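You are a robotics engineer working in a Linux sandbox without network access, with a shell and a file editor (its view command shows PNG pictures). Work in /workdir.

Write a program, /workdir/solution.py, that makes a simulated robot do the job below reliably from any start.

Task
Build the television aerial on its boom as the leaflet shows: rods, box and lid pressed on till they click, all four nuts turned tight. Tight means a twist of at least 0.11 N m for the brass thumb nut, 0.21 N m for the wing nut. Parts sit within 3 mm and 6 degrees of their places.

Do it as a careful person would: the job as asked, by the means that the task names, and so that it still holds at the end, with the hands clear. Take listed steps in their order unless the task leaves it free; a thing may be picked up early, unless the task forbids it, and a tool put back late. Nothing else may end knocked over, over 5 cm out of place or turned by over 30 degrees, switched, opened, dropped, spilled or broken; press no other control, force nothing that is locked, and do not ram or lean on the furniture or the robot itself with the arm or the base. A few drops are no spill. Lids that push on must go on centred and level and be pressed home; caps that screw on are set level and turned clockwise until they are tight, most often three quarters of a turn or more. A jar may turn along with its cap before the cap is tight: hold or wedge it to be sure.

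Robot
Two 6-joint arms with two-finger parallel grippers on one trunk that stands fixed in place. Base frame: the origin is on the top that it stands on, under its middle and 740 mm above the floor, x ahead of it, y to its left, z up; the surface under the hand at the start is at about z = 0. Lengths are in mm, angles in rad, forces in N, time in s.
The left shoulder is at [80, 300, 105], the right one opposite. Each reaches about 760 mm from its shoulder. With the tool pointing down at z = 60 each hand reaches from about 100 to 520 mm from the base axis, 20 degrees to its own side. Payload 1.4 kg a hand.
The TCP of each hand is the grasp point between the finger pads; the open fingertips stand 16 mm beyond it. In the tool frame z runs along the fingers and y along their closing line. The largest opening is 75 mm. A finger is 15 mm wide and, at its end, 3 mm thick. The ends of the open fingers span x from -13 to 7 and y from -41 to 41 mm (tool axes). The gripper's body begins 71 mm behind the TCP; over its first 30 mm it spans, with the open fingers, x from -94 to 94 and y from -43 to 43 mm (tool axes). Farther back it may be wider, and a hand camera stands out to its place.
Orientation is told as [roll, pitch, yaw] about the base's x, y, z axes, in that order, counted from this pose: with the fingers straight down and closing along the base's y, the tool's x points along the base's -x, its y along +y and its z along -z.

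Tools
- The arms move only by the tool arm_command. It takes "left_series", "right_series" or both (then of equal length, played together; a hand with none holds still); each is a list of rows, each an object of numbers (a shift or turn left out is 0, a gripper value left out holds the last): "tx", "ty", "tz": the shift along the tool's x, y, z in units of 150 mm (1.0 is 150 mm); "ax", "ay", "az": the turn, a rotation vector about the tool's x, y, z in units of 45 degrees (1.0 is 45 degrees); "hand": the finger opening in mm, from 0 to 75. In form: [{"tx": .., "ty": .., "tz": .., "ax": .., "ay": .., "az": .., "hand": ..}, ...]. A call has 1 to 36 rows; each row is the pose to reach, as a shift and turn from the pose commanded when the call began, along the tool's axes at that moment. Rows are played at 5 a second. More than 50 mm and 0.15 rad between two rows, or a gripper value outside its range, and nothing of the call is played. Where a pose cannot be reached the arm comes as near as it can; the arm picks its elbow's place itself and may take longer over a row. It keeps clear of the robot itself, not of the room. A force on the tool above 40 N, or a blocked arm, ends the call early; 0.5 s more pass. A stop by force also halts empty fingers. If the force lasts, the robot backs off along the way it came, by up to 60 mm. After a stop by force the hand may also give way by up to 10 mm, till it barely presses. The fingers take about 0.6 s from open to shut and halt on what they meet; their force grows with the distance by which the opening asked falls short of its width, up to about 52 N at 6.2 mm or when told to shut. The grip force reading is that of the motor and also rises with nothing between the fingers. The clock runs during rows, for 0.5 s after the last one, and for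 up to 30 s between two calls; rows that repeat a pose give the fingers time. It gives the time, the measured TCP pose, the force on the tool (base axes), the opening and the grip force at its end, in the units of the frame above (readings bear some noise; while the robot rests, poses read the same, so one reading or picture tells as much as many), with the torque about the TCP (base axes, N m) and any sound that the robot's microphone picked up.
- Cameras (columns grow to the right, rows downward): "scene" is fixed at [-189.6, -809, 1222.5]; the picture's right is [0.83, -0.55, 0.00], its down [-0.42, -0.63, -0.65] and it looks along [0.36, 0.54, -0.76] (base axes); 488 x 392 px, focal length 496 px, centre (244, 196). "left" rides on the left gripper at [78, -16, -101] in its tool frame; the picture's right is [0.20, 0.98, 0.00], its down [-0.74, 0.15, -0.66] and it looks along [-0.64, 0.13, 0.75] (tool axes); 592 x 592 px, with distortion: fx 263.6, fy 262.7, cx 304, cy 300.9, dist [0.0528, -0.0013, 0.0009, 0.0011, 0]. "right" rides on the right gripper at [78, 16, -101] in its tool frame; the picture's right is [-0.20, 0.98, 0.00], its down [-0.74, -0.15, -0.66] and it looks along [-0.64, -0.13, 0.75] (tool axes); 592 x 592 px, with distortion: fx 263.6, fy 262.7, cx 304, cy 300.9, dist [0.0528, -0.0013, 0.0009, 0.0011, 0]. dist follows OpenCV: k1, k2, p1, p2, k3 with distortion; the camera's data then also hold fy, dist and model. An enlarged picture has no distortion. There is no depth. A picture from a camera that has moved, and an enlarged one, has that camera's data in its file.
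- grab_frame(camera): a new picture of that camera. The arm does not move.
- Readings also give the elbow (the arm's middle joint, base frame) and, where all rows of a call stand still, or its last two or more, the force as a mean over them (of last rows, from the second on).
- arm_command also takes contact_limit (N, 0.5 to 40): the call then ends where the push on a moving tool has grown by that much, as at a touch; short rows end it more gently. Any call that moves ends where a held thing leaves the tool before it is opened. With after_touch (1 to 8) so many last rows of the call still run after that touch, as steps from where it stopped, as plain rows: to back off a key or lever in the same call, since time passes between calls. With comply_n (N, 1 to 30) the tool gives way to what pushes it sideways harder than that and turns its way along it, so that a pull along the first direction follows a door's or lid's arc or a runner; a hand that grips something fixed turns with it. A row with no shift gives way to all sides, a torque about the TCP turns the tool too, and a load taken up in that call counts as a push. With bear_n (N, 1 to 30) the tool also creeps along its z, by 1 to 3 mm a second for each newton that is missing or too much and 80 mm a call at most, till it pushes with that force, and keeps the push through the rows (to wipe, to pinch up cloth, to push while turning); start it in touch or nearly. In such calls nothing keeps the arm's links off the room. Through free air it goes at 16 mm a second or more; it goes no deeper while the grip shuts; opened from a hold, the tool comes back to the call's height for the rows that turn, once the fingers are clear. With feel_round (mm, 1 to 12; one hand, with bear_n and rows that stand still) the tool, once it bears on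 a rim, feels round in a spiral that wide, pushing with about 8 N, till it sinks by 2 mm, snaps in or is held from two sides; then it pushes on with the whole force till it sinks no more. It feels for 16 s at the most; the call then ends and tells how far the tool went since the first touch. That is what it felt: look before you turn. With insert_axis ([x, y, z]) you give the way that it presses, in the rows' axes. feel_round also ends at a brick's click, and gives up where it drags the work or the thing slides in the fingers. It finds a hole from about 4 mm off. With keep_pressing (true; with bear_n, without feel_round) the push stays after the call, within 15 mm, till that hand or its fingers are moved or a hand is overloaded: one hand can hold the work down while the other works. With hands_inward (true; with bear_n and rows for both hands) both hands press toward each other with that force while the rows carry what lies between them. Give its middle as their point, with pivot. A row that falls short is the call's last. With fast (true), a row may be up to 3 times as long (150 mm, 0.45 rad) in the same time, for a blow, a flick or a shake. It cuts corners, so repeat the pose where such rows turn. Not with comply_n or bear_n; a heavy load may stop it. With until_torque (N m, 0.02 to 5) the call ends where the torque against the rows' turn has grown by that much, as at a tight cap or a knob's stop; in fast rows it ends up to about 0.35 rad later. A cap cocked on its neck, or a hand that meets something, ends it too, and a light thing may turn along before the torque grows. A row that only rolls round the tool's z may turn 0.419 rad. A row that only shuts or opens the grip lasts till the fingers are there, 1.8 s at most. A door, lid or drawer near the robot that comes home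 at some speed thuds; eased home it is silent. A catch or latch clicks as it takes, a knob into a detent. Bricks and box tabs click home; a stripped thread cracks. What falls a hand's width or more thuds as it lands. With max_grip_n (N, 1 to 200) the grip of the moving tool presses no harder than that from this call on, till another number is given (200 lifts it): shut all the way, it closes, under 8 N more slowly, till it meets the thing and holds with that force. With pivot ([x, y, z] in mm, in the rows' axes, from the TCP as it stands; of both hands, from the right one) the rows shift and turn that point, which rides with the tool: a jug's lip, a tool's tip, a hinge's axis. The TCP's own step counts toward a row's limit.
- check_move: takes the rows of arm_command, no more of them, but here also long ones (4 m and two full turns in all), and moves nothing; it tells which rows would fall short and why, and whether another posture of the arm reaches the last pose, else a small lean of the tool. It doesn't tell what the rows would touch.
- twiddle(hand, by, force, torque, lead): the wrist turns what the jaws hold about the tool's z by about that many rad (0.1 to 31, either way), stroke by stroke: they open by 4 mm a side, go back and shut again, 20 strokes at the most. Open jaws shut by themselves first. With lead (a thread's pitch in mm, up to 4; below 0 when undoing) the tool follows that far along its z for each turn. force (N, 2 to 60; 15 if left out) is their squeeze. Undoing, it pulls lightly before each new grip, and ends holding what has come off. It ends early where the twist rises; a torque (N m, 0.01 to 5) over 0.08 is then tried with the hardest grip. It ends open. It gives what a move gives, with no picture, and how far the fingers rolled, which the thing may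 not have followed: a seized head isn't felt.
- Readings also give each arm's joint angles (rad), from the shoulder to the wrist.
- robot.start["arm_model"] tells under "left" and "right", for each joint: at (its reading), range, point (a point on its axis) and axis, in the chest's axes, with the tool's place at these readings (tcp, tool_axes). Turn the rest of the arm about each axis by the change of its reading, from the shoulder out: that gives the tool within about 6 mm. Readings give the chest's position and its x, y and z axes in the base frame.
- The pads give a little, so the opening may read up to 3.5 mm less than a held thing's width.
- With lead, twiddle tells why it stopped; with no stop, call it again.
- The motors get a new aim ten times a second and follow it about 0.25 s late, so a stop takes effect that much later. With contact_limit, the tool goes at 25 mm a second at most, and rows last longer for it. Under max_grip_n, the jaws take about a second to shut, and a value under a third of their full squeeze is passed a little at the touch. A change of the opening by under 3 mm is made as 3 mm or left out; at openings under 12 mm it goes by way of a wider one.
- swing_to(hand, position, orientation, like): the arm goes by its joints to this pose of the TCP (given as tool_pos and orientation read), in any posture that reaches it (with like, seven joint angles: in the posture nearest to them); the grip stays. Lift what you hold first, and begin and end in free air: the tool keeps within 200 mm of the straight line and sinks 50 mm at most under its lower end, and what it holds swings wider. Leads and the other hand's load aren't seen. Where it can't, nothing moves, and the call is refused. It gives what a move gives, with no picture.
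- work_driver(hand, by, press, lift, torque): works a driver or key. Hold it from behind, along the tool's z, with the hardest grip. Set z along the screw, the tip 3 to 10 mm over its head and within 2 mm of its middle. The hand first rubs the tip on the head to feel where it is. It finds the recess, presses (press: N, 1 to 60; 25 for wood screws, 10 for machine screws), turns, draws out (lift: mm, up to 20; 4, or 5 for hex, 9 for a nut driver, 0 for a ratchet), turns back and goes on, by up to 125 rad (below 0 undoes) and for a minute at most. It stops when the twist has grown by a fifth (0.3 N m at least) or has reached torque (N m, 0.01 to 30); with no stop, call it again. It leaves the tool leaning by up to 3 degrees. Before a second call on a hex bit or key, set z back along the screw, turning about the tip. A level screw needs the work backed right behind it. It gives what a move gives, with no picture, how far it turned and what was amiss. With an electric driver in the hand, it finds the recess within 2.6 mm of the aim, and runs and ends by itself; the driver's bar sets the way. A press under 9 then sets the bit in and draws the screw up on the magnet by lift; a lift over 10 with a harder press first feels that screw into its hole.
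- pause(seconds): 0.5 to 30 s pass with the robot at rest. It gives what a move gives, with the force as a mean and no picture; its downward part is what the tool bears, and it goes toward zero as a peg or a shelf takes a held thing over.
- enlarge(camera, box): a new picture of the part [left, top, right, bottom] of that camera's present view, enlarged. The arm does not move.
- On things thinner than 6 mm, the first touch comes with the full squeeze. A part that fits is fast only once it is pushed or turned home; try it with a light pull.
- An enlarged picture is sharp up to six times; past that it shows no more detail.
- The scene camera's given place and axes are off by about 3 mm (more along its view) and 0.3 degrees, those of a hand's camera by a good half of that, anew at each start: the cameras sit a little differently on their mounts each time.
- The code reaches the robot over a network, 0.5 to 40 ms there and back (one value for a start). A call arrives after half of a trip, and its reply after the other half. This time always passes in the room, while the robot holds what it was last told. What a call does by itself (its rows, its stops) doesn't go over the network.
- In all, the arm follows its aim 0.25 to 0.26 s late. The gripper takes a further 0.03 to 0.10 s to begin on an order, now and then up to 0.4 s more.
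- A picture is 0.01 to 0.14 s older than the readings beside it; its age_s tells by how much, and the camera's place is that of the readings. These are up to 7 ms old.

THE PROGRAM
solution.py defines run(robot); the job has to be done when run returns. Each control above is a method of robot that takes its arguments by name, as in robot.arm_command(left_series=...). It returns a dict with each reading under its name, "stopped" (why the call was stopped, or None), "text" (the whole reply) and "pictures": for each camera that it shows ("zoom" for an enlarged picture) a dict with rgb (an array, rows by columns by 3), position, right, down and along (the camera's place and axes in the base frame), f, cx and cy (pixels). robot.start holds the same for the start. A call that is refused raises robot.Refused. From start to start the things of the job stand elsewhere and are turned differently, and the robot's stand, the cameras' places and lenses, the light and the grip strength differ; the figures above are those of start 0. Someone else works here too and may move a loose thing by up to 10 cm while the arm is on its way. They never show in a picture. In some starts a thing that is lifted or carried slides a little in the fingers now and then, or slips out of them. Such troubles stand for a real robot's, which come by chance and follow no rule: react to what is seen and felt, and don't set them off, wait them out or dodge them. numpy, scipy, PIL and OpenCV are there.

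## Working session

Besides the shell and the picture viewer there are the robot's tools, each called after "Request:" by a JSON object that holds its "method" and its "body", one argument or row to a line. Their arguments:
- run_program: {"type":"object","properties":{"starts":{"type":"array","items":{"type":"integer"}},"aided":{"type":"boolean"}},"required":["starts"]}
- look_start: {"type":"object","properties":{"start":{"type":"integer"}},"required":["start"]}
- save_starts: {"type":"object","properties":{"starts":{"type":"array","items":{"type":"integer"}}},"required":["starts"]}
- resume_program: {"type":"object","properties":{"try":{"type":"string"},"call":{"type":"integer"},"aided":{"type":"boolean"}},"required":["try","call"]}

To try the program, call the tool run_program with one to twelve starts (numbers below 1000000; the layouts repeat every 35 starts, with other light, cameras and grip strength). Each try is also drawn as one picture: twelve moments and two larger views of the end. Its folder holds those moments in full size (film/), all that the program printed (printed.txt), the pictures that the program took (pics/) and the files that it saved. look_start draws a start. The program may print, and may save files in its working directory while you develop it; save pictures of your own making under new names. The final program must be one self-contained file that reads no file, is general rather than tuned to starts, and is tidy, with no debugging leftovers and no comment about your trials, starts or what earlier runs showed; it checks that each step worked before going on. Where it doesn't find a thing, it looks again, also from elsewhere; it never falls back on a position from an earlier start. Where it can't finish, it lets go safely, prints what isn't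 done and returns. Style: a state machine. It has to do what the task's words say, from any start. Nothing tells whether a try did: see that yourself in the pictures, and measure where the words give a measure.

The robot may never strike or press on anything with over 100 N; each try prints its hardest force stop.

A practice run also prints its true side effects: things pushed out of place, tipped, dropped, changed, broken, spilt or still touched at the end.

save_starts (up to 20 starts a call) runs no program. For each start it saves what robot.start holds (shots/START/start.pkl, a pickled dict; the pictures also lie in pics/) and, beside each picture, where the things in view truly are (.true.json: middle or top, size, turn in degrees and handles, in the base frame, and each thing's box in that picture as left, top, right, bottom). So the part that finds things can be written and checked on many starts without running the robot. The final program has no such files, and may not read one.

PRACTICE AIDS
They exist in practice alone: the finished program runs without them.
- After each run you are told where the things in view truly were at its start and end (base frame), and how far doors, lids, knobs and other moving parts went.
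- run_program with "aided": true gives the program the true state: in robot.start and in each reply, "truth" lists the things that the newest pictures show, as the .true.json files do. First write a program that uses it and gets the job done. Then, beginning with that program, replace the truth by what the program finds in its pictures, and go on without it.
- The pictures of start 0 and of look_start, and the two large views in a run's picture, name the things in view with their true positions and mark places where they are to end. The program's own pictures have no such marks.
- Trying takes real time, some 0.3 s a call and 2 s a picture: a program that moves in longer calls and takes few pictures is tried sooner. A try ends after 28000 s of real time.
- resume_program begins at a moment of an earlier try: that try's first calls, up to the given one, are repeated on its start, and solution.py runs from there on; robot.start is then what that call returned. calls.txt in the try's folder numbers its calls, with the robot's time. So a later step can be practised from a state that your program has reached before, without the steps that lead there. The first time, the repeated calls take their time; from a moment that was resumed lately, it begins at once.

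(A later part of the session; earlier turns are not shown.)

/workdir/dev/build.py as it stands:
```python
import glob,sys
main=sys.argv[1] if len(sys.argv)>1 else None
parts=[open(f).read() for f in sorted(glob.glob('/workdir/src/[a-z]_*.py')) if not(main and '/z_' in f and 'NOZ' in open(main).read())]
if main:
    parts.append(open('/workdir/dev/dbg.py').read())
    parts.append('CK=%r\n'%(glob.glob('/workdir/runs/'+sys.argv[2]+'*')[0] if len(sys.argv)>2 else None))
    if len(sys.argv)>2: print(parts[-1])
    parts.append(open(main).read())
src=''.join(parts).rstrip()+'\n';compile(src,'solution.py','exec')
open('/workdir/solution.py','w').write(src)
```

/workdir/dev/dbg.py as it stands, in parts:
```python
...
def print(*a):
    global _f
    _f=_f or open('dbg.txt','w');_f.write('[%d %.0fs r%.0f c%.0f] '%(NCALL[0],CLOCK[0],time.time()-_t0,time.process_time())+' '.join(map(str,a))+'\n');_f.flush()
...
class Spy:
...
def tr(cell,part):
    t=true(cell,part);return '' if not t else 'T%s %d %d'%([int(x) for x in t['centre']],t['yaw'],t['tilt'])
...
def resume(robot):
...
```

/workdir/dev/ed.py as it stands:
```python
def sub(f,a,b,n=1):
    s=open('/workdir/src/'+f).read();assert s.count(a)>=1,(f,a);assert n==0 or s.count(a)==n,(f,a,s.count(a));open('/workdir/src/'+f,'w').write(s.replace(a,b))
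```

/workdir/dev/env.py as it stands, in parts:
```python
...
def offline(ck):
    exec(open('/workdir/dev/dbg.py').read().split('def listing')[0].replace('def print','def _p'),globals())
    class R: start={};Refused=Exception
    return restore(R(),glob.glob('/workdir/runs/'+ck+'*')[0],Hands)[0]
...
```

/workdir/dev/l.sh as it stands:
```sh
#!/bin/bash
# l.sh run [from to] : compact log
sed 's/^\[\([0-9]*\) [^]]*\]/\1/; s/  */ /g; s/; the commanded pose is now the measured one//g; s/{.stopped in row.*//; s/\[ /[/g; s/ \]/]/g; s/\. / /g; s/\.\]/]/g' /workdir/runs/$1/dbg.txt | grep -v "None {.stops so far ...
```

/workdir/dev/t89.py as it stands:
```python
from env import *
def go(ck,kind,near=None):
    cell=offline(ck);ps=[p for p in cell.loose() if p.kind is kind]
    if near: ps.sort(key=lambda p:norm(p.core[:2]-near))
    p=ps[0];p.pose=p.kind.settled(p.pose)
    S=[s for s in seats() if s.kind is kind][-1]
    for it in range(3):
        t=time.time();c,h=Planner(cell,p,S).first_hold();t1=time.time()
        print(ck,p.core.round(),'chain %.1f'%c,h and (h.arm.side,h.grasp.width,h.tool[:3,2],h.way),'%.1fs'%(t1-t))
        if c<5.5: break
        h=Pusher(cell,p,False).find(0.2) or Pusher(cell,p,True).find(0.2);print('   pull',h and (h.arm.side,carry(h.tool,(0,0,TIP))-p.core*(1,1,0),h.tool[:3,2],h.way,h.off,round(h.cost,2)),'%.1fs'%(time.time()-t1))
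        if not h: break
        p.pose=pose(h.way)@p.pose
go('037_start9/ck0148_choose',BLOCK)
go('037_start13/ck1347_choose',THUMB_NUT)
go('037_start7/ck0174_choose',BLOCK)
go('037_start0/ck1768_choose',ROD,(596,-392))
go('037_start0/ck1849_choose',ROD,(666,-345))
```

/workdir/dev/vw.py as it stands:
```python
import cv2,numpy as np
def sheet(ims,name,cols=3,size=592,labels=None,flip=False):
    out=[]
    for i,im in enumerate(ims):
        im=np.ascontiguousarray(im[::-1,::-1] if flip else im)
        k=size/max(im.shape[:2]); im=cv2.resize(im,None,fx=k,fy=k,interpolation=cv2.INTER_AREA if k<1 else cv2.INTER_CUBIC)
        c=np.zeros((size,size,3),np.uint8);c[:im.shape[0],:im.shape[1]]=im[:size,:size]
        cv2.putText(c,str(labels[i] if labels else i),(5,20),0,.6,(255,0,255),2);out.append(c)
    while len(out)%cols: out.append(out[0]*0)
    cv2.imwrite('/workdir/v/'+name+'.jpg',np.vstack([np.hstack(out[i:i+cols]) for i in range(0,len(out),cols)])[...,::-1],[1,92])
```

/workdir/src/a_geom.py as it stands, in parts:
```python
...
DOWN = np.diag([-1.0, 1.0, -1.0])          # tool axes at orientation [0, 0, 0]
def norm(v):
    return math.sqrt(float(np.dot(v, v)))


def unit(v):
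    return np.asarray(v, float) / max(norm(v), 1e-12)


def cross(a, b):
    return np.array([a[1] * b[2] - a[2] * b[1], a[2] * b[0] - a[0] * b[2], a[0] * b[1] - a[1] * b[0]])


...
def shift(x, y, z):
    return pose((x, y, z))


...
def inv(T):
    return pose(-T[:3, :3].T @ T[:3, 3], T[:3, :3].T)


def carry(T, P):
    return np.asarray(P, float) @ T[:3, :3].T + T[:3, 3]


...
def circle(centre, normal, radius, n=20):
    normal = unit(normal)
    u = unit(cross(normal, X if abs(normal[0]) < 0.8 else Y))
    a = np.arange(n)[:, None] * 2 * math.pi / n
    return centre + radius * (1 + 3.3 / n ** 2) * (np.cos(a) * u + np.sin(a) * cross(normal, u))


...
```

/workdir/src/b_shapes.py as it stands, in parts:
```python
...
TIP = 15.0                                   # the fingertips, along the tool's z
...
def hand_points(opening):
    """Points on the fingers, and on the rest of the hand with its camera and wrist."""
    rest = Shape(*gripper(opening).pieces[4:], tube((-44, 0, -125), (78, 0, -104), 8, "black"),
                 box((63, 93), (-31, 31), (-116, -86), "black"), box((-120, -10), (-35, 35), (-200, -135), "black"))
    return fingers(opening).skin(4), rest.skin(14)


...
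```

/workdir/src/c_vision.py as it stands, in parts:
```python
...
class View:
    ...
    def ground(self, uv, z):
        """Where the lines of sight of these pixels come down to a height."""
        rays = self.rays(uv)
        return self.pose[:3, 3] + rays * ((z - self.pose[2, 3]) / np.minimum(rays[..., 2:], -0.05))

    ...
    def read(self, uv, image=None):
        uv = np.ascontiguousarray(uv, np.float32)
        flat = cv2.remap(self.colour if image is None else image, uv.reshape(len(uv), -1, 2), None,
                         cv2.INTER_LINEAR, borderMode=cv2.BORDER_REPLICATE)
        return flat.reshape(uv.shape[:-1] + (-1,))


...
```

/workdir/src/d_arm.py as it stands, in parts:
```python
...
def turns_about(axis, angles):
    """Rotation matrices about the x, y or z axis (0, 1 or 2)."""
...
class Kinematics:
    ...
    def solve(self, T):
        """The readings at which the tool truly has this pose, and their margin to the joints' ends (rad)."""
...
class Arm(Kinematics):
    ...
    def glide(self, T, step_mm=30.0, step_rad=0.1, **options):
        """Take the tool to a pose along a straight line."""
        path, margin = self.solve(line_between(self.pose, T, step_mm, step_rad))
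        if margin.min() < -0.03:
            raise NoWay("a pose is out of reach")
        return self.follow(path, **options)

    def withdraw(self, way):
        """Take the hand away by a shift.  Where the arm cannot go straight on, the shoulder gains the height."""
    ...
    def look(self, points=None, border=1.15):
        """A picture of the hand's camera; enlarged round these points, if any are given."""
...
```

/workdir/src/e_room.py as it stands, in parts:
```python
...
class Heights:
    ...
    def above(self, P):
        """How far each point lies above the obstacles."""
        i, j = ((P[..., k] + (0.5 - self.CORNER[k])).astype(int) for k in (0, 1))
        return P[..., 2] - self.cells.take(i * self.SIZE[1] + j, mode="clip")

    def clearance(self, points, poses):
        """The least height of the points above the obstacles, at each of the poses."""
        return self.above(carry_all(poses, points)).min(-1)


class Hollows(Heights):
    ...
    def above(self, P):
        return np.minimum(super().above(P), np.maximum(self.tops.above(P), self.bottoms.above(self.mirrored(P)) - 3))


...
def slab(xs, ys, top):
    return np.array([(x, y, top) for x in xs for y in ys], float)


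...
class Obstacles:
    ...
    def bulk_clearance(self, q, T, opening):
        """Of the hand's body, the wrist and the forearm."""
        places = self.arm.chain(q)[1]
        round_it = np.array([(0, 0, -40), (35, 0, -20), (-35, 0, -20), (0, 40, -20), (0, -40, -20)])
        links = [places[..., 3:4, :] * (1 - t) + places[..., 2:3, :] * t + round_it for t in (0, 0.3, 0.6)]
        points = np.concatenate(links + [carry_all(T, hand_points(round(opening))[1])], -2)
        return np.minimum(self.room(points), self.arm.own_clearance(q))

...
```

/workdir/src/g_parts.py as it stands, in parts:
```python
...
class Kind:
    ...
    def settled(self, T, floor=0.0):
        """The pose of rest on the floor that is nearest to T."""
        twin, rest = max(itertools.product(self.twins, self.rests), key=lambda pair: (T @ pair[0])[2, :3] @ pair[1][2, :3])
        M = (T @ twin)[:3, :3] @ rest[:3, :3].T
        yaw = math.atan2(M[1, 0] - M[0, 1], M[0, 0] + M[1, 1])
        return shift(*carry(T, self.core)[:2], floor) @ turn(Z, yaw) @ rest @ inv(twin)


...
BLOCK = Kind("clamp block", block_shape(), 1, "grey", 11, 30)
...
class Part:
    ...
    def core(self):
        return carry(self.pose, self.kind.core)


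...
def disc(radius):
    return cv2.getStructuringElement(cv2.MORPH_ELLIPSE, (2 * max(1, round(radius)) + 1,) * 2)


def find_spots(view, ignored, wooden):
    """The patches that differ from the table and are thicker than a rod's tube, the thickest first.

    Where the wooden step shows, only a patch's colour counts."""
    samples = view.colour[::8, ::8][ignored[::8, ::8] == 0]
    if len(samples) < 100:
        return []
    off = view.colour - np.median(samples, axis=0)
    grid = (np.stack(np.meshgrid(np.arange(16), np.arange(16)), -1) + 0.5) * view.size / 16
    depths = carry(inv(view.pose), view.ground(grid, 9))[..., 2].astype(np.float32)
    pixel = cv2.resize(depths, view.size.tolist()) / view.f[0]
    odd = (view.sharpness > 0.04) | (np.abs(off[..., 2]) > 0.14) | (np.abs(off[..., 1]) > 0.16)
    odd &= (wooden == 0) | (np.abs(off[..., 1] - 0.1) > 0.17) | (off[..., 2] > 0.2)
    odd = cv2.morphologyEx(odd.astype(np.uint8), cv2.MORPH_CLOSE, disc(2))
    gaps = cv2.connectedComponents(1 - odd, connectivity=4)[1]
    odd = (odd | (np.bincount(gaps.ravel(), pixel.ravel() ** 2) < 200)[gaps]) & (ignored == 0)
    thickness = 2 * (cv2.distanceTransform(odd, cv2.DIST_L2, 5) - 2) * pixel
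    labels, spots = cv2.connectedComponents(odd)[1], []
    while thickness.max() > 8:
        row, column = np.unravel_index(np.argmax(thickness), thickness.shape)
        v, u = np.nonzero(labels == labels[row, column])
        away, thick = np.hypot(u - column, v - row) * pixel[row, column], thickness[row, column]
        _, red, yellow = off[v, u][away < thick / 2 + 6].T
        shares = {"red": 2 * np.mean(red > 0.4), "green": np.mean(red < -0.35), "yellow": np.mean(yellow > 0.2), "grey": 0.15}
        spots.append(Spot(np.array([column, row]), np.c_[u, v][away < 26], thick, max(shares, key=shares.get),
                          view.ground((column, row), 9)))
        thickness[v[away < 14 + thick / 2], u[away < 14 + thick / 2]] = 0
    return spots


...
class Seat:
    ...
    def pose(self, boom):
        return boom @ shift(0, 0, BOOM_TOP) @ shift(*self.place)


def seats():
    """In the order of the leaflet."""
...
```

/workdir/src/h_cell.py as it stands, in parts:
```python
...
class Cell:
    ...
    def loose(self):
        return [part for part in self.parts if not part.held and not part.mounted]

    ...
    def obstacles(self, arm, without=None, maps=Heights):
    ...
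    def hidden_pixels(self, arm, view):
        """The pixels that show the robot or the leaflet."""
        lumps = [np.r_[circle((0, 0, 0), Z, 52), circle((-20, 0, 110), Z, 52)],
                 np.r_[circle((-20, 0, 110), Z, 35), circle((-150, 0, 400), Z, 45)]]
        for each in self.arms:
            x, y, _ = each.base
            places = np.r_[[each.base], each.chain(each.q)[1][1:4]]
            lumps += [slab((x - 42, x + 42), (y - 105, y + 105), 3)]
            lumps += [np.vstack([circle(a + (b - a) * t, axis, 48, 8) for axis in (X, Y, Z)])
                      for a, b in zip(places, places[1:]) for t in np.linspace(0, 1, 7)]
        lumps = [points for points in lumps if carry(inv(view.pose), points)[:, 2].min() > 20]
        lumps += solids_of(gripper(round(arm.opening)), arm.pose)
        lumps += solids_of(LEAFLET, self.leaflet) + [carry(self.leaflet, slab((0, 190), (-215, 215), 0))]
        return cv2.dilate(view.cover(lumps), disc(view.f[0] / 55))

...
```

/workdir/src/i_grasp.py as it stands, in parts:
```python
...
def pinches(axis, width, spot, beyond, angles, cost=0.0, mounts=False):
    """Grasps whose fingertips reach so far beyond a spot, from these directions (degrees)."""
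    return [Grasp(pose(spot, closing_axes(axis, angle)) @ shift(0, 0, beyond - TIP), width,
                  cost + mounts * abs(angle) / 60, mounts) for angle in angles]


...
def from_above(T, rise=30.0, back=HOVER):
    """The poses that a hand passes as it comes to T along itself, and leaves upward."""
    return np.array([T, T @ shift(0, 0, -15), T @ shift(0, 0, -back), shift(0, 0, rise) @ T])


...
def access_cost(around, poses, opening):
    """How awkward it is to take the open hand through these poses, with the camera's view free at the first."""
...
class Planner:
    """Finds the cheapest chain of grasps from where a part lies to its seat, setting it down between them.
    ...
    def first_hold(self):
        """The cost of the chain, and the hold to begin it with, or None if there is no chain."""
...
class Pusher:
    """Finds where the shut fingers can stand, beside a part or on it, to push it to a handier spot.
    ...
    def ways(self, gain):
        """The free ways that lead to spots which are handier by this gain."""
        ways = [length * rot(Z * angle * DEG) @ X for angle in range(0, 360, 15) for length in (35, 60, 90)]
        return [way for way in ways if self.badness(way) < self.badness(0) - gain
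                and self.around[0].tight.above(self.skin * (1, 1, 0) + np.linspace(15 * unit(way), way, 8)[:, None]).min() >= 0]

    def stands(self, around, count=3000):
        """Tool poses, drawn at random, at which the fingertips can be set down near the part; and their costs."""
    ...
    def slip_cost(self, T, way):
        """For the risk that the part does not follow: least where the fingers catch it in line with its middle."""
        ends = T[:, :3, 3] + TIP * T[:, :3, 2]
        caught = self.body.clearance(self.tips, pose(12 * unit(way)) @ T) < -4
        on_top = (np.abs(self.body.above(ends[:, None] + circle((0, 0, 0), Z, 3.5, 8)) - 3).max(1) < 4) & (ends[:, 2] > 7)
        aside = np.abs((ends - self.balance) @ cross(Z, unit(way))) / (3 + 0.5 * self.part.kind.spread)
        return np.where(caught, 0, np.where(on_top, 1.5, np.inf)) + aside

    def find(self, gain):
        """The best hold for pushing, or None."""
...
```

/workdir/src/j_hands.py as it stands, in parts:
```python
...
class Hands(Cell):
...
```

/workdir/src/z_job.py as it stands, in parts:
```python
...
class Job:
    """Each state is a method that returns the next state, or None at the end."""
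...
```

```bash
cd /workdir; cat src/e_room.py; sed -n 1,75p src/c_vision.py
```

```text
# ---------------------------------------------------------------------------
# Obstacles, as maps of heights, and ways between them
# ---------------------------------------------------------------------------

WORK_AREA = ((-265, 435), (-535, 580))       # the table's free part, in the boom's frame
NEIGHBOUR = ((-80, 215), (-1500, -538))      # where other people's kit lies next to it
PARKED = np.array([-1.55, -0.1, 1.35, 1.2, math.pi / 2, 0.0])


class Heights:
    """The height of the obstacles over each square millimetre, with each widened by a margin."""
    CORNER, SIZE = np.array([-300, -1200]), (1300, 2400)

    def __init__(self, solids, margin):
        self.cells = np.zeros(self.SIZE, np.int16)
        for points in sorted(solids, key=lambda p: p[:, 2].max()):
            rim = cv2.convexHull(np.rint((points[:, :2] - self.CORNER)[:, ::-1] * 8).astype(np.int32))
            top = math.ceil(points[:, 2].max() - 0.3)
            cv2.fillConvexPoly(self.cells, rim, top, shift=3)
            cv2.polylines(self.cells, [rim], True, top, round(2 * margin), shift=3)

    def above(self, P):
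        """How far each point lies above the obstacles."""
        i, j = ((P[..., k] + (0.5 - self.CORNER[k])).astype(int) for k in (0, 1))
        return P[..., 2] - self.cells.take(i * self.SIZE[1] + j, mode="clip")

    def clearance(self, points, poses):
        """The least height of the points above the obstacles, at each of the poses."""
        return self.above(carry_all(poses, points)).min(-1)


class Hollows(Heights):
    """The same, but with room under what hangs free above the table."""
    CEILING = 1000

    def __init__(self, solids, margin):
        super().__init__([points for points in solids if not 25 < points[:, 2].min() < 60], margin)
        roofs = [points for points in solids if 25 < points[:, 2].min() < 60]
        self.tops, self.bottoms = Heights(roofs, margin), Heights([self.mirrored(points) for points in roofs], margin)

    def mirrored(self, P):
        return P * (1, 1, -1) + self.CEILING * Z

    def above(self, P):
        return np.minimum(super().above(P), np.maximum(self.tops.above(P), self.bottoms.above(self.mirrored(P)) - 3))


def solids_of(shape, T):
    return [carry(T, piece.points) for piece in shape.pieces]


def slab(xs, ys, top):
    return np.array([(x, y, top) for x in xs for y in ys], float)


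def furniture(boom, leaflet):
    """What stands round the work: the cradle, the leaflet, the wall, and other people's kits."""
    room = [slab((452, 700), (-1500, 1500), 900), slab(*NEIGHBOUR, 70),
            *[slab(xs, (y, 2 * y), top) for xs, top in (((-300, 190), 170), ((190, 452), 300)) for y in (-730, 745)]]
    stand = [slab((x, 190), (-217, 217), (x + 14) * 265 / 142) for x in range(-4, 140, 10)]
    return ([carry(boom, points) for points in room] + [carry(leaflet, points) for points in stand]
            + solids_of(BOOM, boom) + solids_of(STEP, boom))


class Obstacles:
    """What one arm has to keep clear of while the other is parked."""

    def __init__(self, arm, solids, maps=Heights):
        self.arm = arm
        x, y, _ = arm.base
        solids = solids + [circle((x, y, 150), Z, 48), circle((x, -y, 450), Z, 70),
                           slab((x - 70, x + 80), (-y, -y * 2.5), 550), circle((0, 0, 300), Z, 58), slab((-300, 0), (-70, 70), 600),
                           slab((x - 40, x + 40), (y - 102, y + 102), 8), slab((x - 40, x + 40), (-y - 102, -y + 102), 8)]
        self.tight, self.loose = maps(solids, 1.5), maps(solids, 9)

    def room(self, P):
        """How far the points lie above the obstacles, at the least; 0 if one of them is close beside an obstacle."""
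        return np.minimum(self.tight.above(P).min(-1), np.maximum(self.loose.above(P).min(-1), 0))

    def bulk_clearance(self, q, T, opening):
        """Of the hand's body, the wrist and the forearm."""
        places = self.arm.chain(q)[1]
        round_it = np.array([(0, 0, -40), (35, 0, -20), (-35, 0, -20), (0, 40, -20), (0, -40, -20)])
        links = [places[..., 3:4, :] * (1 - t) + places[..., 2:3, :] * t + round_it for t in (0, 0.3, 0.6)]
        points = np.concatenate(links + [carry_all(T, hand_points(round(opening))[1])], -2)
        return np.minimum(self.room(points), self.arm.own_clearance(q))

    def far_clearance(self, q, T, opening, load=None):
        """Of the whole hand, and of the points that it carries."""
        points = hand_points(round(opening))[0][::3]
        points = points if load is None else np.r_[points, load]
        return np.minimum(self.room(carry_all(T, points)), self.bulk_clearance(q, T, opening))

    def routes(self, start, goal):
        """Corner postures of the ways to try: leaning the arm back more and more, then by a detour."""
        def raised(q, lean):
            return np.r_[q[0], max(q[1] - lean, min(q[1], -0.45)), q[2:]]

        leans = sorted(itertools.product((0, 0.12, 0.3, 0.55), repeat=2), key=sum)
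        for a, b in leans:
            yield [start, raised(start, a), raised(goal, b), goal]
        dice = np.random.default_rng(0)
        for k in range(150):
            a, b = leans[k % len(leans)]
            first, last = raised(start, a), raised(goal, b)
            middle = np.r_[0.0, PARKED[1:]] if k % 3 else (first + last) / 2
            vias = [np.where(dice.random(6) < 0.5, q, middle + dice.normal(0, 0.002 * k, 6)) for q in (first, last)]
            yield [start, first, *np.clip(vias, self.arm.limits[0] + 0.05, self.arm.limits[1] - 0.05), last, goal]

    def best_route(self, ends, opening, load):
        """The corners of a way between two postures that is clear of everything, or None."""
        arm, best = self.arm, (10, None)
        needed = np.clip(self.far_clearance(ends, arm.pose_at(ends), opening, load) - 2, 0, 15)
        for corners in self.routes(*ends):
            path = joint_path(arm, corners, 10)
            gone = 10.0 * np.arange(len(path))
            wanted = np.minimum(np.minimum(needed[0] + 0.2 * gone, needed[1] + 0.2 * gone[::-1]), 15)
            clear = self.far_clearance(path, arm.pose_at(path), opening, load)
            short = (wanted - clear + 20 * (clear < 0))[1:].max(initial=0)
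            best = min(best, (short, corners), key=lambda item: item[0])
            if short <= 0:
                break
        return best[1]

    def way_to(self, goal, opening, load=None):
        """Postures that lead to the goal.  Out of a tight spot, they first go back to where the arm has just been."""
        arm = self.arm
        been = [q for q in arm.trail if 10 < apart(arm.pose_at(q), arm.pose)[0] < 90 and np.abs(q - arm.q).max() < 0.6
                and self.far_clearance(q, arm.pose_at(q), opening, load) > 5]
        for start in [arm.q] + been[:1]:
            corners = self.best_route(np.array([start, goal]), opening, load)
            if corners:
                return joint_path(arm, [arm.q] + corners, 36)
        raise NoWay("there is no clear way")


def joint_path(kinematics, corners, step_mm):
    """Postures between the corners, so close that no point of the hand moves much more than a step."""
    path = []
    for a, b in zip(corners, corners[1:]):
        T = kinematics.chain(np.linspace(a, b, 5))[0]
        moves = np.array([apart(A, B) for A, B in zip(T, T[1:])]).max(0) * 4
        path += list(np.linspace(a, b, 1 + math.ceil(max(moves[0], 330 * moves[1]) / step_mm))[1:])
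    return np.array(path or [corners[-1]])


def tool_axes(heading, lean=0.0, roll=0.0, side_lean=0.0):
    """The tool pointing down, rolled about itself, then leaned outward along the heading."""
    return rot(Z * heading) @ rot(-Y * lean) @ rot(X * side_lean) @ rot(Z * roll) @ DOWN


# ---------------------------------------------------------------------------
# Pictures, and fitting a shape's edges to them
# ---------------------------------------------------------------------------

class View:
    """One picture, with its lens and the pose of its camera in the base frame."""
    height_doubt = 1.3                       # mm, of the camera's place

    def __init__(self, picture):
        self.rgb = np.asarray(picture["rgb"], np.uint8)
        self.size = np.array(self.rgb.shape[1::-1])
        self.f = np.array([picture["f"], picture.get("fy", picture["f"])])
        self.centre = np.array([picture["cx"], picture["cy"]]) - 0.5
        self.dist = np.array(picture.get("dist", np.zeros(5)), float)
        axes = np.array([picture["right"], picture["down"], picture["along"]]).T
        self.pose = pose(picture["position"], Rotation.from_matrix(axes).as_matrix())
        smooth = np.log(cv2.GaussianBlur(self.rgb.astype(np.float32), (0, 0), 0.9) + 14)
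        self.colour = cv2.transform(smooth, np.float32([[.3, .5, .2], [1, -1, 0], [.5, .5, -1]]))

    def pixels(self, C):
        """Pixels of points given in the camera's frame."""
        k1, k2, p1, p2, _ = self.dist
        depth = np.maximum(C[..., 2], 1.0)
        x, y = C[..., 0] / depth, C[..., 1] / depth
        r2 = np.minimum(x * x + y * y, 6.0)
        k = 1 + r2 * (k1 + k2 * r2)
        return np.stack([x * k + 2 * p1 * x * y + p2 * (r2 + 2 * x * x),
                         y * k + 2 * p2 * x * y + p1 * (r2 + 2 * y * y)], -1) * self.f + self.centre

    def project(self, P):
        return self.pixels(carry(inv(self.pose), P))

    def rays(self, uv):
        """Directions in the base frame of the given pixels."""
        uv = np.asarray(uv, float)
        C = np.concatenate([(uv - self.centre) / self.f, np.ones(uv.shape[:-1] + (1,))], -1)
        for _ in range(8):
            C[..., :2] += 0.85 * (uv - self.pixels(C)) / self.f
        return C @ self.pose[:3, :3].T

    def inside(self, uv, border=0):
        return np.all((uv >= border) & (uv <= self.size - 1 - border), axis=-1)

    @functools.lru_cache(8)
    def padded_field(self, shrink):
        return np.pad(self.edge_field(shrink), ((32, 33), (32, 33), (0, 0)))

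    @functools.lru_cache(2)
    def edge_field(self, shrink):
        """Cosine and sine of twice the gradient's angle, faded out where there is no clear edge."""
        small = cv2.resize(self.colour, None, fx=shrink, fy=shrink, interpolation=cv2.INTER_AREA)
        gx, gy = cv2.Sobel(small, cv2.CV_32F, 1, 0) / 8, cv2.Sobel(small, cv2.CV_32F, 0, 1) / 8
        xx, xy, yy = (gx * gx).sum(2), (gx * gy).sum(2), (gy * gy).sum(2)
        return cv2.GaussianBlur(np.dstack([xx - yy, 2 * xy]) / (xx + yy + 0.03 ** 2)[..., None], (0, 0), 0.8)

    def sharpness(self):
        return np.linalg.norm(np.hypot(cv2.Sobel(self.colour, -1, 1, 0), cv2.Sobel(self.colour, -1, 0, 1)), axis=2) / 8

    def ground(self, uv, z):
        """Where the lines of sight of these pixels come down to a height."""
        rays = self.rays(uv)
        return self.pose[:3, 3] + rays * ((z - self.pose[2, 3]) / np.minimum(rays[..., 2:], -0.05))

    def cover(self, solids):
        """Which pixels show any of these convex solids."""
        mask = np.zeros(self.size[::-1], np.uint8)
        for points in solids:
            C = carry(inv(self.pose), points)
            if len(C) <= 8:
                C = np.linspace(C[:, None], C[None], 12).reshape(-1, 3)
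            C = C[C[:, 2] > np.maximum(0.4 * np.hypot(C[:, 0], C[:, 1]), 15)]
            if len(C):
                cv2.fillConvexPoly(mask, cv2.convexHull(np.rint(self.pixels(C) * 4).astype(np.int32)), 1, shift=2)
        return mask
```

```bash
cd /workdir; export OMP_NUM_THREADS=1 OPENBLAS_NUM_THREADS=1; cat > /tmp/e.py <<'EOF'
exec(open('dev/ed.py').read())
sub('c_vision.py','''    def cover(self, solids):''','''    def over_table(self, function):
        """For each pixel, a smooth function of the place that it shows just above the table."""
        grid = (np.stack(np.meshgrid(np.arange(32), np.arange(32)), -1) + 0.5) * self.size / 32
        return cv2.resize(function(self.ground(grid, 9)).astype(np.float32), self.size.tolist())

    def cover(self, solids):''')
sub('g_parts.py','''    grid = (np.stack(np.meshgrid(np.arange(16), np.arange(16)), -1) + 0.5) * view.size / 16
    depths = carry(inv(view.pose), view.ground(grid, 9))[..., 2].astype(np.float32)
    pixel = cv2.resize(depths, view.size.tolist()) / view.f[0]
''','''    pixel = view.over_table(lambda P: carry(inv(view.pose), P)[..., 2] / view.f[0])
''')
sub('h_cell.py','''        """The pixels that show the robot or the leaflet."""''','''        """The pixels that show the robot, the leaflet or the wall."""''')
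sub('h_cell.py','''        return cv2.dilate(view.cover(lumps), disc(view.f[0] / 55))''','''        wall = view.over_table(lambda P: carry(inv(self.boom), P)[..., 0]) > WALL - 5
        return cv2.dilate(view.cover(lumps), disc(view.f[0] / 55)) | wall''')
sub('e_room.py','''PARKED =''','''WALL = 452                                   # how far behind the boom it stands
PARKED =''')
sub('e_room.py','slab((452, 700)','slab((WALL, 700)')
sub('e_room.py','((190, 452), 300)','((190, WALL), 300)')
sub('i_grasp.py','''        caught = self.body.clearance(self.tips, pose(12 * unit(way)) @ T) < -4
        on_top = (np.abs(self.body.above(ends[:, None] + circle((0, 0, 0), Z, 3.5, 8)) - 3).max(1) < 4) & (ends[:, 2] > 7)
        aside = np.abs((ends - self.balance) @ cross(Z, unit(way))) / (3 + 0.5 * self.part.kind.spread)
        return np.where(caught, 0, np.where(on_top, 1.5, np.inf)) + aside''','''        depth = -self.body.clearance(self.tips, pose(18 * unit(way)) @ T)
        aside = np.abs((ends - self.balance) @ cross(Z, unit(way))) / (3 + 0.5 * self.part.kind.spread)
        return np.where(depth > 4, 6 / np.maximum(depth, 4), np.inf) + aside''')
EOF
python /tmp/e.py; python dev/t89.py
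```

```text
037_start9/ck0148_choose [690. 570.  11.] chain inf None 0.8s
   pull None 18.6s
037_start13/ck1347_choose [256.  35.   8.] chain inf None 1.4s
   pull ('right', array([ 18.27, -20.21,   2.  ]), array([ 0.37,  0.75, -0.55]), array([-30.31,  17.5 ,   0.  ]), array([-12.98, -26.22,  19.21]), np.float64(4.26)) 13.0s
037_start13/ck1347_choose [225.  53.   8.] chain 1.0 ('right', 14, array([ 0.,  0., -1.]), None) 0.0s
037_start7/ck0174_choose [742. 381.  11.] chain 6.7 ('left', 20, array([ 0.73,  0.14, -0.67]), None) 0.6s
   pull ('left', array([ 4.76, 15.14, 20.62]), array([ 0.75, -0.1 , -0.65]), array([-90.,   0.,   0.]), array([ 0.,  0., 30.]), np.float64(5.74)) 0.5s
037_start7/ck0174_choose [652. 381.  11.] chain 3.7 ('left', 20, array([ 0.64, -0.38, -0.67]), None) 0.4s
037_start0/ck1768_choose [ 596. -392.    8.] chain 3.6 ('right', 24, array([ 0.59,  0.32, -0.74]), None) 0.9s
037_start0/ck1849_choose [ 666. -345.    8.] chain inf None 0.3s
   pull ('right', array([38.62,  1.68,  5.91]), array([ 0.7 ,  0.05, -0.72]), array([-90.,   0.,   0.]), array([ 0.,  0., 25.]), np.float64(2.3)) 1.1s
037_start0/ck1849_choose [ 576. -345.    8.] chain 5.2 ('right', 6, array([ 0.14,  0.22, -0.97]), None) 1.2s
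```

```bash
cd /workdir; export OMP_NUM_THREADS=1 OPENBLAS_NUM_THREADS=1; sed -n '/^def hand_points/,/^def [a-z]/p;/^def gripper/,/^def /p;/^def fingers/,/^def /p' src/b_shapes.py | head -70; cat > dev/t90.py <<'EOF'
from env import *
cell=offline('037_start9/ck0148_choose');p=[p for p in cell.loose() if p.kind is BLOCK][0];p.pose=p.kind.settled(p.pose)
print(p.pose, cell.leaflet[:3,3],cell.boom[:3,3])
arm=cell.arms[0];around=cell.obstacles(arm,p)
rng=np.random.default_rng(0)
for tip in [(705,545,16),(705,570,10),(705,596,16),(700,545,18),(690,570,14)]:
    n=200000
    swing,lean,roll=rng.uniform((-.7,.5,-1.9),(.7,1.45,1.9),(n,3)).T
    heading=math.atan2(tip[1]-300,tip[0]-60)
    T=np.tile(np.eye(4),(n,1,1));T[:,:3,:3]=turns_about(2,heading+swing)@turns_about(1,-lean)@turns_about(2,roll)@DOWN
    T[:,:3,3]=np.array(tip)-TIP*T[:,:3,2]
    q,m=arm.solve(T);ok=m>0.004
    b=np.full(n,-99.);b[ok]=around.bulk_clearance(q[ok],T[ok],0)
    ok2=b>3
    c=np.full(n,np.inf);c[ok2]=access_cost(around,from_above(T[ok2]),0)
    print(tip,ok.sum(),ok2.sum(),np.isfinite(c).sum(),'best bulk',b.max().round(1),np.c_[swing,lean,roll][np.argmax(b)])
    if ok2.sum(): print('  ',np.percentile(np.c_[swing,lean,roll][ok2],[0,50,100],axis=0).T.ravel())
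EOF
python dev/t90.py
```

```text
def fingers(opening):
    """The two fingers, with only the edges that stand out against what lies behind them."""
    shape = Shape(*finger_pieces(opening))
    za, zb = shape.edges[:, 2], shape.edges[:, 5]
    keep = (np.abs(za - zb) > 0.01) | (za > 0)
    shape.edges, shape.tones = shape.edges[keep], shape.tones[keep]
    return shape


@functools.lru_cache(200)
def gripper(opening):
def gripper(opening):
    """All of the hand that its camera can see."""
    half = opening / 2 + 26
    return Shape(*finger_pieces(opening), box((-95, 8), (-half, half), (-74, -63), "black"),
                 box((-90, 8), (-46, 46), (-92, -72), "black"), tube((-44, 0, -90), (-44, 0, -200), 31, "black"),
                 *[box((-68, 7), (s * (opening / 2 + 3), s * half), (-64, -50), "black") for s in (1, -1)])


@functools.lru_cache(200)
def hand_points(opening):
def hand_points(opening):
    """Points on the fingers, and on the rest of the hand with its camera and wrist."""
    rest = Shape(*gripper(opening).pieces[4:], tube((-44, 0, -125), (78, 0, -104), 8, "black"),
                 box((63, 93), (-31, 31), (-116, -86), "black"), box((-120, -10), (-35, 35), (-200, -135), "black"))
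    return fingers(opening).skin(4), rest.skin(14)


# ---------------------------------------------------------------------------
# The boom and the parts.  The boom's frame lies on the table under its middle, with y toward the
# clamp studs; each part's frame has the same axes once the part is in its place.
# ---------------------------------------------------------------------------

BOOM_TOP, STUD_TOP = 31.0, 75.0
STUDS = (262.0, 210.0)
REFLECTOR_HOLE, BOX_HOLE = 170.0, 91.0
ROD_HOLES = tuple(39.0 - 43.0 * k for k in range(8))
TERMINALS = (22.0, -22.0)
GLEAM = 1.5                                  # radius of the part of a bright tube that stands out against the wood


def boom_items(slender=0.5):
[[  1.     0.08   0.   689.82]
 [ -0.08   1.     0.   570.24]
 [  0.     0.     1.     0.  ]
 [  0.     0.     0.     1.  ]] [564.63 277.02   0.  ] [331.69 218.63   0.  ]
(705, 545, 16) 114474 0 0 best bulk -3.2 [-0.39  0.96  0.01]
(705, 570, 10) 105246 0 0 best bulk 0.0 [-0.69  1.17 -1.47]
(705, 596, 16) 92215 1026 852 best bulk 36.1 [-0.63  0.88 -1.54]
   [-0.7  -0.61 -0.47  0.85  1.05  1.21 -1.71 -1.42  1.66]
(700, 545, 18) 119247 0 0 best bulk 0.0 [-0.4   0.94  0.1 ]
(690, 570, 14) 119573 30 0 best bulk 5.9 [-0.2   0.88  0.03]
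   [-0.31 -0.24 -0.18  0.88  0.89  0.9  -0.15 -0.01  0.1 ]
```

```bash
cd /workdir; export OMP_NUM_THREADS=1 OPENBLAS_NUM_THREADS=1; cat > dev/t90.py <<'EOF'
from env import *
cell=offline('037_start9/ck0148_choose');p=[p for p in cell.loose() if p.kind is BLOCK][0];p.pose=p.kind.settled(p.pose)
P=Pusher(cell,p,False);ways=P.ways(.2);print(len(ways),[w[:2].round().tolist() for w in ways])
around=P.around[0];Ts=[];
for i in range(25):
    T,c=P.stands(around);Ts.append(T)
T=np.concatenate(Ts);print(len(T));ends=T[:,:3,3]+TIP*T[:,:3,2];print(np.percentile(ends,[0,10,50,90,100],axis=0))
for w in ways:
    s=P.slip_cost(T,w);ok=np.isfinite(s)
    if ok.any():
        passed=np.concatenate([P.access(pose(share*w)@T[ok]) for share in (0.25,0.5,0.75,1)]);a=access_cost(around,passed,0)
        print(w.round(),ok.sum(),np.isfinite(a).sum(),ends[ok].mean(0))
EOF
python dev/t90.py | head -40
```

```text
19 [[-30.0, 52.0], [-45.0, 78.0], [-25.0, 25.0], [-42.0, 42.0], [-64.0, 64.0], [-30.0, 17.0], [-52.0, 30.0], [-78.0, 45.0], [-34.0, 9.0], [-58.0, 16.0], [-87.0, 23.0], [-35.0, 0.0], [-60.0, 0.0], [-90.0, 0.0], [-34.0, -9.0], [-58.0, -16.0], [-87.0, -23.0], [-30.0, -18.0], [-52.0, -30.0]]
116
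[[662.09 537.23   2.21]
 [676.86 574.54  20.65]
 [686.62 597.1   24.91]
 [700.76 610.47  26.71]
 [710.12 624.93  27.39]]
```

```bash
cd /workdir; export OMP_NUM_THREADS=1 OPENBLAS_NUM_THREADS=1; cat > dev/t90.py <<'EOF'
from env import *
cell=offline('037_start9/ck0148_choose');p=[p for p in cell.loose() if p.kind is BLOCK][0];p.pose=p.kind.settled(p.pose)
arm=cell.arms[0];around=cell.obstacles(arm,p)
for s in (1,-1):
  for a in (-56,-52,-48,-45,45,48,52,56):
    for z,b in ((11,4),(16,2)):
      g=pinches(Y*s,72,(0,0,z),b,(a,))[0];T=p.pose@g.pose
      P=from_above(T);q,m=arm.solve(P)
      if m.max()>-.3: print(s,a,z,T[:3,2].round(2),T[:3,0].round(2),m.round(3),around.bulk_clearance(q,P,75).round(),around.tight.clearance(hand_points(75)[0],P).round(1))
EOF
python dev/t90.py | head -40
```

```text
1 -56 11 [ 0.83 -0.06 -0.56] [-0.56  0.04 -0.83] [ 0.03  0.12  0.36 -0.04] [-12.  -3.  18.  18.] [ 4.3 12.7 35.1 34.3]
1 -56 16 [ 0.83 -0.06 -0.56] [-0.56  0.04 -0.83] [ 0.03  0.12  0.35 -0.04] [-6.  3. 24. 24.] [10.4 18.8 41.2 40.4]
1 -52 11 [ 0.79 -0.06 -0.62] [-0.61  0.05 -0.79] [-0.13 -0.04  0.17 -0.21] [-3.  7. 31.  0.] [ 4.3 13.6 38.2 34.3]
1 -52 16 [ 0.79 -0.06 -0.62] [-0.61  0.05 -0.79] [-0.13 -0.04  0.17 -0.21] [ 0. 13. 38.  0.] [10.6 19.8 44.4 40.6]
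1 -48 11 [ 0.74 -0.06 -0.67] [-0.67  0.05 -0.74] [-0.3  -0.22 -0.03 -0.39] [ 0.  0. 44.  0.] [ 4.4 14.4 41.2 34.4]
1 -48 16 [ 0.74 -0.06 -0.67] [-0.67  0.05 -0.74] [-0.3  -0.22 -0.03 -0.39] [ 0.  0. 50.  0.] [10.7 20.7 47.5 40.7]
1 -45 11 [ 0.71 -0.05 -0.71] [-0.71  0.05 -0.71] [-0.43 -0.36 -0.18 -0.53] [ 0.  0. 53.  0.] [ 4.4 15.  43.3 34.4]
1 -45 16 [ 0.71 -0.05 -0.71] [-0.71  0.05 -0.71] [-0.44 -0.36 -0.19 -0.53] [ 0.  0. 59.  0.] [10.8 21.4 49.7 40.8]
```

```bash
cd /workdir; cat > dev/mq.py <<'EOF'
class Enough(BaseException): pass
def _slip(self,T,way):
    ends = T[:, :3, 3] + TIP * T[:, :3, 2]
    on_top = (np.abs(self.body.above(ends[:, None] + circle((0, 0, 0), Z, 3.5, 8)) - 3).max(1) < 4) & (ends[:, 2] > 7)
    aside = np.abs((ends - self.balance) @ cross(Z, unit(way))) / (3 + 0.5 * self.part.kind.spread)
    return np.where(on_top, 1.5, np.inf) + aside
Pusher.slip_cost=_slip
FORCES=[5,5,8,8]
def _push(self,part,hold):
    if not FORCES: raise Enough()
    F=FORCES.pop(0);arm=hold.arm
    print('  T',tr(self,part),'roll',arm.roll(arm.solve(hold.tool)[0]),'y',hold.tool[:3,1])
    for way, force in ((hold.off, 0), (0 * Z, 0), (0 * Z, F/2),(0 * Z, F), (hold.way/4, F),(hold.way/2, F),(hold.way, F)):
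        s=arm.glide(pose(way) @ hold.tool, step_mm=6, push=-force * Z)
        print('   push',force,s,'tip-part',(carry(arm.pose,(0,0,TIP))-part.pose[:3,3]).round(1),'F',arm.force)
        if force: cv2.imwrite('p%d.jpg'%NCALL[0],arm.look(carry(arm.pose,slab((-40,40),(-40,40),TIP))).rgb[...,::-1]);print('   T',tr(self,part))
    part.pose = pose(hold.way) @ part.pose
    arm.withdraw(1.3 * hold.off - 4 * unit(hold.way))
Hands.push=_push
def run(robot):
    robot=Spy(robot)
    try:
        job,state=resume(robot)
        def pick(self): raise Enough()
        Job.pick=pick
        job.run(state)
    except Enough: pass
    except Exception:
        print(traceback.format_exc());raise
EOF
python dev/build.py dev/mq.py 037_start9/ck0148_choose
```

```text
CK='/workdir/runs/037_start9/ck0148_choose_.pkl'
```

Request:
{"method": "resume_program", "body": {
  "try": "037_start9",
  "call": 148,
  "aided": true
}}

```text
start 9: the program ran to its end; ended at 416 s after 85 calls; force stops 0; side effects: none; picture: runs/044_start9/film.png
truly, at the start (base frame, mm): folded dipole middle [248.0, 252.0, 11.0], turned -20.0 degrees; matching board middle [487.0, 100.0, 7.0], turned -92.0 degrees; mast clamp block middle [687.0, 575.0, 11.0], turned -94.0 degrees; mast clamp strap middle [548.0, 672.0, 8.0], turned -118.0 degrees; short aerial rod middle [140.0, -186.0, 8.0], turned -103.0 degrees; short aerial rod middle [307.0, -183.0, 8.0], turned -1.0 degrees; short aerial rod middle [177.0, 86.0, 8.0], turned -95.0 degrees; short aerial rod middle [130.0, -102.0, 8.0], turned 83.0 degrees; short aerial rod middle [619.0, -47.0, 8.0], turned 76.0 degrees; short aerial rod middle [401.0, -166.0, 8.0], turned -34.0 degrees; short aerial rod middle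 [170.0, -22.0, 8.0], turned 104.0 degrees; short aerial rod middle [456.0, 248.0, 8.0], turned -175.0 degrees; long reflector rod middle [181.0, 580.0, 8.0], turned -73.0 degrees; junction box base middle [469.0, 536.0, 19.0], turned -153.0 degrees; junction box lid middle [455.0, 399.0, 18.0], turned -73.0 degrees; wing nut middle [406.0, 6.0, 5.0], turned 92.0 degrees
truly, at the end (base frame, mm): folded dipole middle [248.0, 252.0, 11.0], turned -20.0 degrees; matching board middle [487.0, 100.0, 7.0], turned -92.0 degrees; mast clamp block middle [662.0, 582.0, 11.0], turned -78.0 degrees; mast clamp strap middle [466.0, 696.0, 8.0], turned -122.0 degrees; short aerial rod middle [140.0, -186.0, 8.0], turned -103.0 degrees; short aerial rod middle [307.0, -183.0, 8.0], turned -1.0 degrees; short aerial rod middle [177.0, 86.0, 8.0], turned -95.0 degrees; short aerial rod middle [130.0, -102.0, 8.0], turned 83.0 degrees; short aerial rod middle [619.0, -47.0, 8.0], turned 76.0 degrees; short aerial rod middle [401.0, -166.0, 8.0], turned -34.0 degrees; short aerial rod middle [170.0, -22.0, 8.0], turned 104.0 degrees; short aerial rod middle [456.0, 248.0, 8.0], turned -175.0 degrees; long reflector rod middle [181.0, 580.0, 8.0], turned -73.0 degrees; junction box base middle [469.0, 536.0, 19.0], turned -153.0 degrees; junction box lid middle [455.0, 399.0, 18.0], turned -73.0 degrees; wing nut middle [406.0, 6.0, 5.0], turned 92.0 degrees
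```

```bash
cd /workdir; W=150 dev/l.sh 044_start9 | grep -v -E 'hold.follow|refind|^[0-9]* >' | head -70
```

```text
148 chain clamp block [690 570 11] tilt 0 cost inf
148 pull False ('left', array([678., 580., 32]), array([0.82, -0.34, -0.46]), 'way', array([-87., 23., 0]), np.float64(5.36))
152 T T[687, 575, 11] -94 0 roll 1.679150615638323 y [0.55 0.25 0.79]
153 push 0 None tip-part [-0.2 5.5 57.9] F [1.2 0.5 0.6]
154 push 0 None tip-part [-1.1 5 22.8] F [-7.7 -5.2 -1.1]
155 push 2.5 None tip-part [-3.4 5.2 19.1] F [-3.6 -2.8 1.8]
156 T T[687, 577, 11] -94 0
157 push 5 None tip-part [-5.9 3.6 13.3] F [-3.3 -1.6 4.4]
158 T T[687, 581, 11] -95 0
159 push 5 None tip-part [-26.3 7.5 2.9] F [-3.3 -1.4 1.7]
160 T T[688, 581, 11] -95 0
161 push 5 None tip-part [-47.2 14.9 3.1] F [2.6 2.3 2.8]
162 T T[688, 581, 11] -95 0
163 push 5 None tip-part [-91.3 28.3 4.7] F [0.8 0.5 2.5]
164 T T[688, 581, 11] -95 0
168 notice +clamp block[690 581 2] 0.69
168 chain clamp block [690 581 11] tilt 0 cost inf
168 pull False ('left', array([676., 606., 35]), array([0.83, -0.14, -0.54]), 'way', array([-90., 0., 0]), np.float64(5.93))
171 T T[688, 581, 11] -95 0 roll 1.5714002344951892 y [0.56 0.32 0.76]
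172 push 0 None tip-part [-2.1 24.2 63] F [2.8 2.7 0.7]
173 push 0 None tip-part [-1.7 24.5 28.9] F [2.6 2.1 -0.2]
174 push 2.5 None tip-part [-2.7 24.1 25.8] F [-9.5 -6.9 1.4]
175 T T[688, 581, 11] -95 0
176 push 5 None tip-part [-3.3 24.2 25.1] F [2.4 1.3 4.9]
177 T T[688, 581, 11] -95 0
178 push 5 None tip-part [-28.3 18.1 3.9] F [-2.1 -1.5 0.9]
179 T T[690, 580, 11] -93 0
180 push 5 None tip-part [-49 15.9 4.1] F [1.6 0.5 1.8]
181 T T[690, 580, 11] -93 0
182 push 5 None tip-part [-94.7 15.1 6.5] F [0.7 1.5 3.6]
183 T T[690, 580, 11] -93 0
188 notice +unknown thing[471 681 8] 0.00 +clamp block[691 579 2] 0.66 -strap[547 670 3]
188 chain clamp block [691 579 11] tilt 0 cost inf
188 pull False ('left', array([680., 587., 31]), array([0.85, -0.25, -0.47]), 'way', array([-90., 0., 0]), np.float64(5.13))
192 T T[690, 580, 11] -93 0 roll 1.767864350826296 y [0.51 0.12 0.85]
193 push 0 None tip-part [0.7 5.1 57] F [0.2 -0.1 0]
194 push 0 None tip-part [0.7 4.2 26.2] F [0.8 0.8 0.3]
195 push 4.0 None tip-part [-3.2 2.6 14.5] F [2.5 2.1 2.6]
196 T T[691, 581, 11] -93 0
197 push 8 None tip-part [-4.4 2.5 11.7] F [1.1 0.6 8.2]
198 T T[690, 581, 11] -93 0
199 push 8 None tip-part [-23.7 0.9 9.7] F [-2.3 -1.6 7.5]
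200 T T[677, 580, 11] -85 0
201 push 8 None tip-part [-45.8 -4.9 1] F [1.2 0.5 5]
202 T T[677, 583, 11] -85 0
203 push 8 None tip-part [-90.3 -7.1 2.4] F [2.1 -1.5 4.4]
204 T T[677, 583, 11] -85 0
208 notice +unknown thing[667 606 8] 0.00
211 notice +clamp block[678 582 6] 0.67 -unknown thing[667 606 8]
211 chain clamp block [678 582 11] tilt 0 cost inf
211 pull False ('left', array([668., 589., 32]), array([0.83, -0.31, -0.46]), 'way', array([-60., 0., 0]), np.float64(5.22))
214 T T[677, 583, 11] -85 0 roll 1.664523964535271 y [0.54 0.25 0.81]
215 push 0 None tip-part [3.4 1.5 59.9] F [5.8 4.9 0.3]
216 push 0 None tip-part [1.7 1.1 22.4] F [-0.1 -1.5 1.1]
217 push 4.0 None tip-part [-3.5 -2.1 12.7] F [-3.7 -2.2 2.7]
218 T T[677, 580, 11] -85 0
219 push 8 None tip-part [-4.6 -2.1 10.8] F [0.6 0.9 8]
220 T T[677, 580, 11] -85 0
221 push 8 None tip-part [-14.5 -3.1 9.9] F [0.4 -1.2 4.5]
222 T T[670, 579, 11] -80 0
223 push 8 None tip-part [-32.8 -7.1 1.5] F [-0.8 -1.5 6.5]
224 T T[662, 582, 11] -78 0
225 push 8 None tip-part [-59.1 -8.4 3.6] F [6.4 3.5 3.2]
226 T T[662, 582, 11] -78 0
230 notice +clamp block[664 581 2] 0.74
230 chain clamp block [664 581 11] tilt 0 cost inf
230 pull False ('left', array([646., 584., 31]), array([0.83, 0.04, -0.56]), 'way', array([-90., 0., 0]), np.float64(4.82))
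```

```bash
cd /workdir; export OMP_NUM_THREADS=1 OPENBLAS_NUM_THREADS=1; cat > dev/t90.py <<'EOF'
from env import *
cell=offline('037_start9/ck0148_choose');p=[p for p in cell.loose() if p.kind is BLOCK][0];p.pose=P0=p.kind.settled(p.pose)
S=seats()[0]
for d in ((-15,0),(-30,0),(-45,0),(-60,0),(-30,20),(-90,10)):
    p.pose=shift(*d,0)@P0
    c,h=Planner(cell,p,S).first_hold();t1=time.time()
    print(p.core.round(),'chain %.1f'%c,h and (h.arm.side,h.grasp.width,h.tool[:3,2]))
    h=Pusher(cell,p,False).find(0.2);print('   pull',h and (h.arm.side,carry(h.tool,(0,0,TIP))-p.core*(1,1,0),h.tool[:3,2],h.way,round(h.cost,2)),'%.1fs'%(time.time()-t1))
EOF
python dev/t90.py | head -40; sed -n '/^def finger_pieces/,/^$/p;/^def block_shape/,/^$/p' src/b_shapes.py; grep -n "^FINGER\|^TIP" -A3 src/b_shapes.py
```

```text
[675. 570.  11.] chain inf None
   pull ('left', array([26.13, 35.51, 20.31]), array([ 0.81, -0.26, -0.52]), array([-30.31, -17.5 ,   0.  ]), np.float64(7.62)) 3.5s
[660. 570.  11.] chain inf None
   pull ('left', array([19.12, 42.23, 17.87]), array([ 0.79, -0.  , -0.61]), array([-86.93, -23.29,   0.  ]), np.float64(6.99)) 1.0s
[645. 570.  11.] chain inf None
   pull ('left', array([19.12, 42.23, 17.87]), array([ 0.79,  0.  , -0.61]), array([-86.93, -23.29,   0.  ]), np.float64(6.49)) 1.0s
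[630. 570.  11.] chain inf None
   pull ('left', array([17.8 , 45.17, 17.86]), array([ 0.74, -0.22, -0.64]), array([-51.96, -30.  ,   0.  ]), np.float64(6.34)) 0.6s
[660. 590.  11.] chain inf None
   pull ('left', array([18.09, 43.71, 21.05]), array([ 0.83, -0.31, -0.46]), array([-17.5 , -30.31,   0.  ]), np.float64(6.81)) 0.5s
[600. 580.  11.] chain inf None
   pull ('left', array([30.13, 34.21, 16.79]), array([ 0.74,  0.03, -0.67]), array([-24.75, -24.75,   0.  ]), np.float64(4.37)) 0.9s
def finger_pieces(opening):
    pieces = []
    for s in (1, -1):
        def section(z, xs, ys):
            return [(x, s * (opening / 2 + y), z) for x in xs for y in ys]

def block_shape():
    items = []
    for s in (1, -1):
        items += [tube((0, s * 26, 0), (0, s * 26, 22), 10, "black"), hole((0, s * 26, 22), Z, 3.4),
                  prism([(0, 0), (s * 21, 0), (s * 21, 20), (s * 14, 20), (0, 7)], 0, (-9, 9), "black")]
    return Shape(*items)

5:TIP = 15.0                                   # the fingertips, along the tool's z
6-CAMERA = {"left": pose((77.8, -16.1, -101.4), rot(np.array([-34.36, -27.96, 74.72]) * DEG)),
7-          "right": pose((77.8, 16.1, -101.4), rot(np.array([-29.5, -36.25, 96.8]) * DEG))}
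8-
```

```bash
cd /workdir; export OMP_NUM_THREADS=1 OPENBLAS_NUM_THREADS=1; cat > dev/t90.py <<'EOF'
from env import *
cell=offline('037_start9/ck0148_choose');p=[p for p in cell.loose() if p.kind is BLOCK][0];p.pose=P0=p.kind.settled(p.pose)
S=seats()[0]
print([(o.kind.name,o.core.round()) for o in cell.loose() if norm(o.core-p.core)<300])
cell.parts=[o for o in cell.parts if o is p or norm(o.core-p.core)>300]
for d in ((0,0),(-15,0),(-30,0),(-45,0),(-60,0),(-30,20),(-90,10)):
    p.pose=shift(*d,0)@P0
    c,h=Planner(cell,p,S).first_hold();t1=time.time()
    print(p.core.round(),'chain %.1f'%c,h and (h.arm.side,h.grasp.width,h.tool[:3,2]))
    h=Pusher(cell,p,False).find(0.2);print('   pull',h and (h.arm.side,carry(h.tool,(0,0,TIP))-p.core*(1,1,0),h.tool[:3,2],h.way,round(h.cost,2)),'%.1fs'%(time.time()-t1))
EOF
python dev/t90.py | head -40
```

```text
[('strap', array([547., 670.,   3.])), ('box base', array([472., 532.,  13.])), ('clamp block', array([690., 570.,  11.])), ('lid', array([457., 396.,  15.]))]
[690. 570.  11.] chain inf None
   pull None 4.1s
[675. 570.  11.] chain inf None
   pull ('left', array([26.13, 35.51, 20.31]), array([ 0.81, -0.26, -0.52]), array([-30.31, -17.5 ,   0.  ]), np.float64(7.62)) 3.5s
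[660. 570.  11.] chain inf None
   pull ('left', array([29.25, 29.37, 20.53]), array([ 0.82, -0.14, -0.56]), array([-86.93, -23.29,   0.  ]), np.float64(5.51)) 0.7s
[645. 570.  11.] chain inf None
   pull ('left', array([  7.84, -44.26,  20.23]), array([ 0.8 , -0.23, -0.56]), array([-63.64,  63.64,   0.  ]), np.float64(6.24)) 0.7s
[630. 570.  11.] chain inf None
   pull ('left', array([23.52, -4.08, 20.5 ]), array([ 0.75,  0.08, -0.65]), array([-51.96, -30.  ,   0.  ]), np.float64(5.06)) 0.7s
[660. 590.  11.] chain inf None
   pull ('left', array([18.56,  4.68, 22.21]), array([ 0.81, -0.19, -0.55]), array([-77.94,  45.  ,   0.  ]), np.float64(6.48)) 0.5s
[600. 580.  11.] chain 4.9 ('left', 72, array([ 0.71, -0.05, -0.71]))
   pull ('left', array([30.13, 34.21, 16.79]), array([ 0.74,  0.03, -0.67]), array([-77.94, -45.  ,   0.  ]), np.float64(3.75)) 1.0s
```

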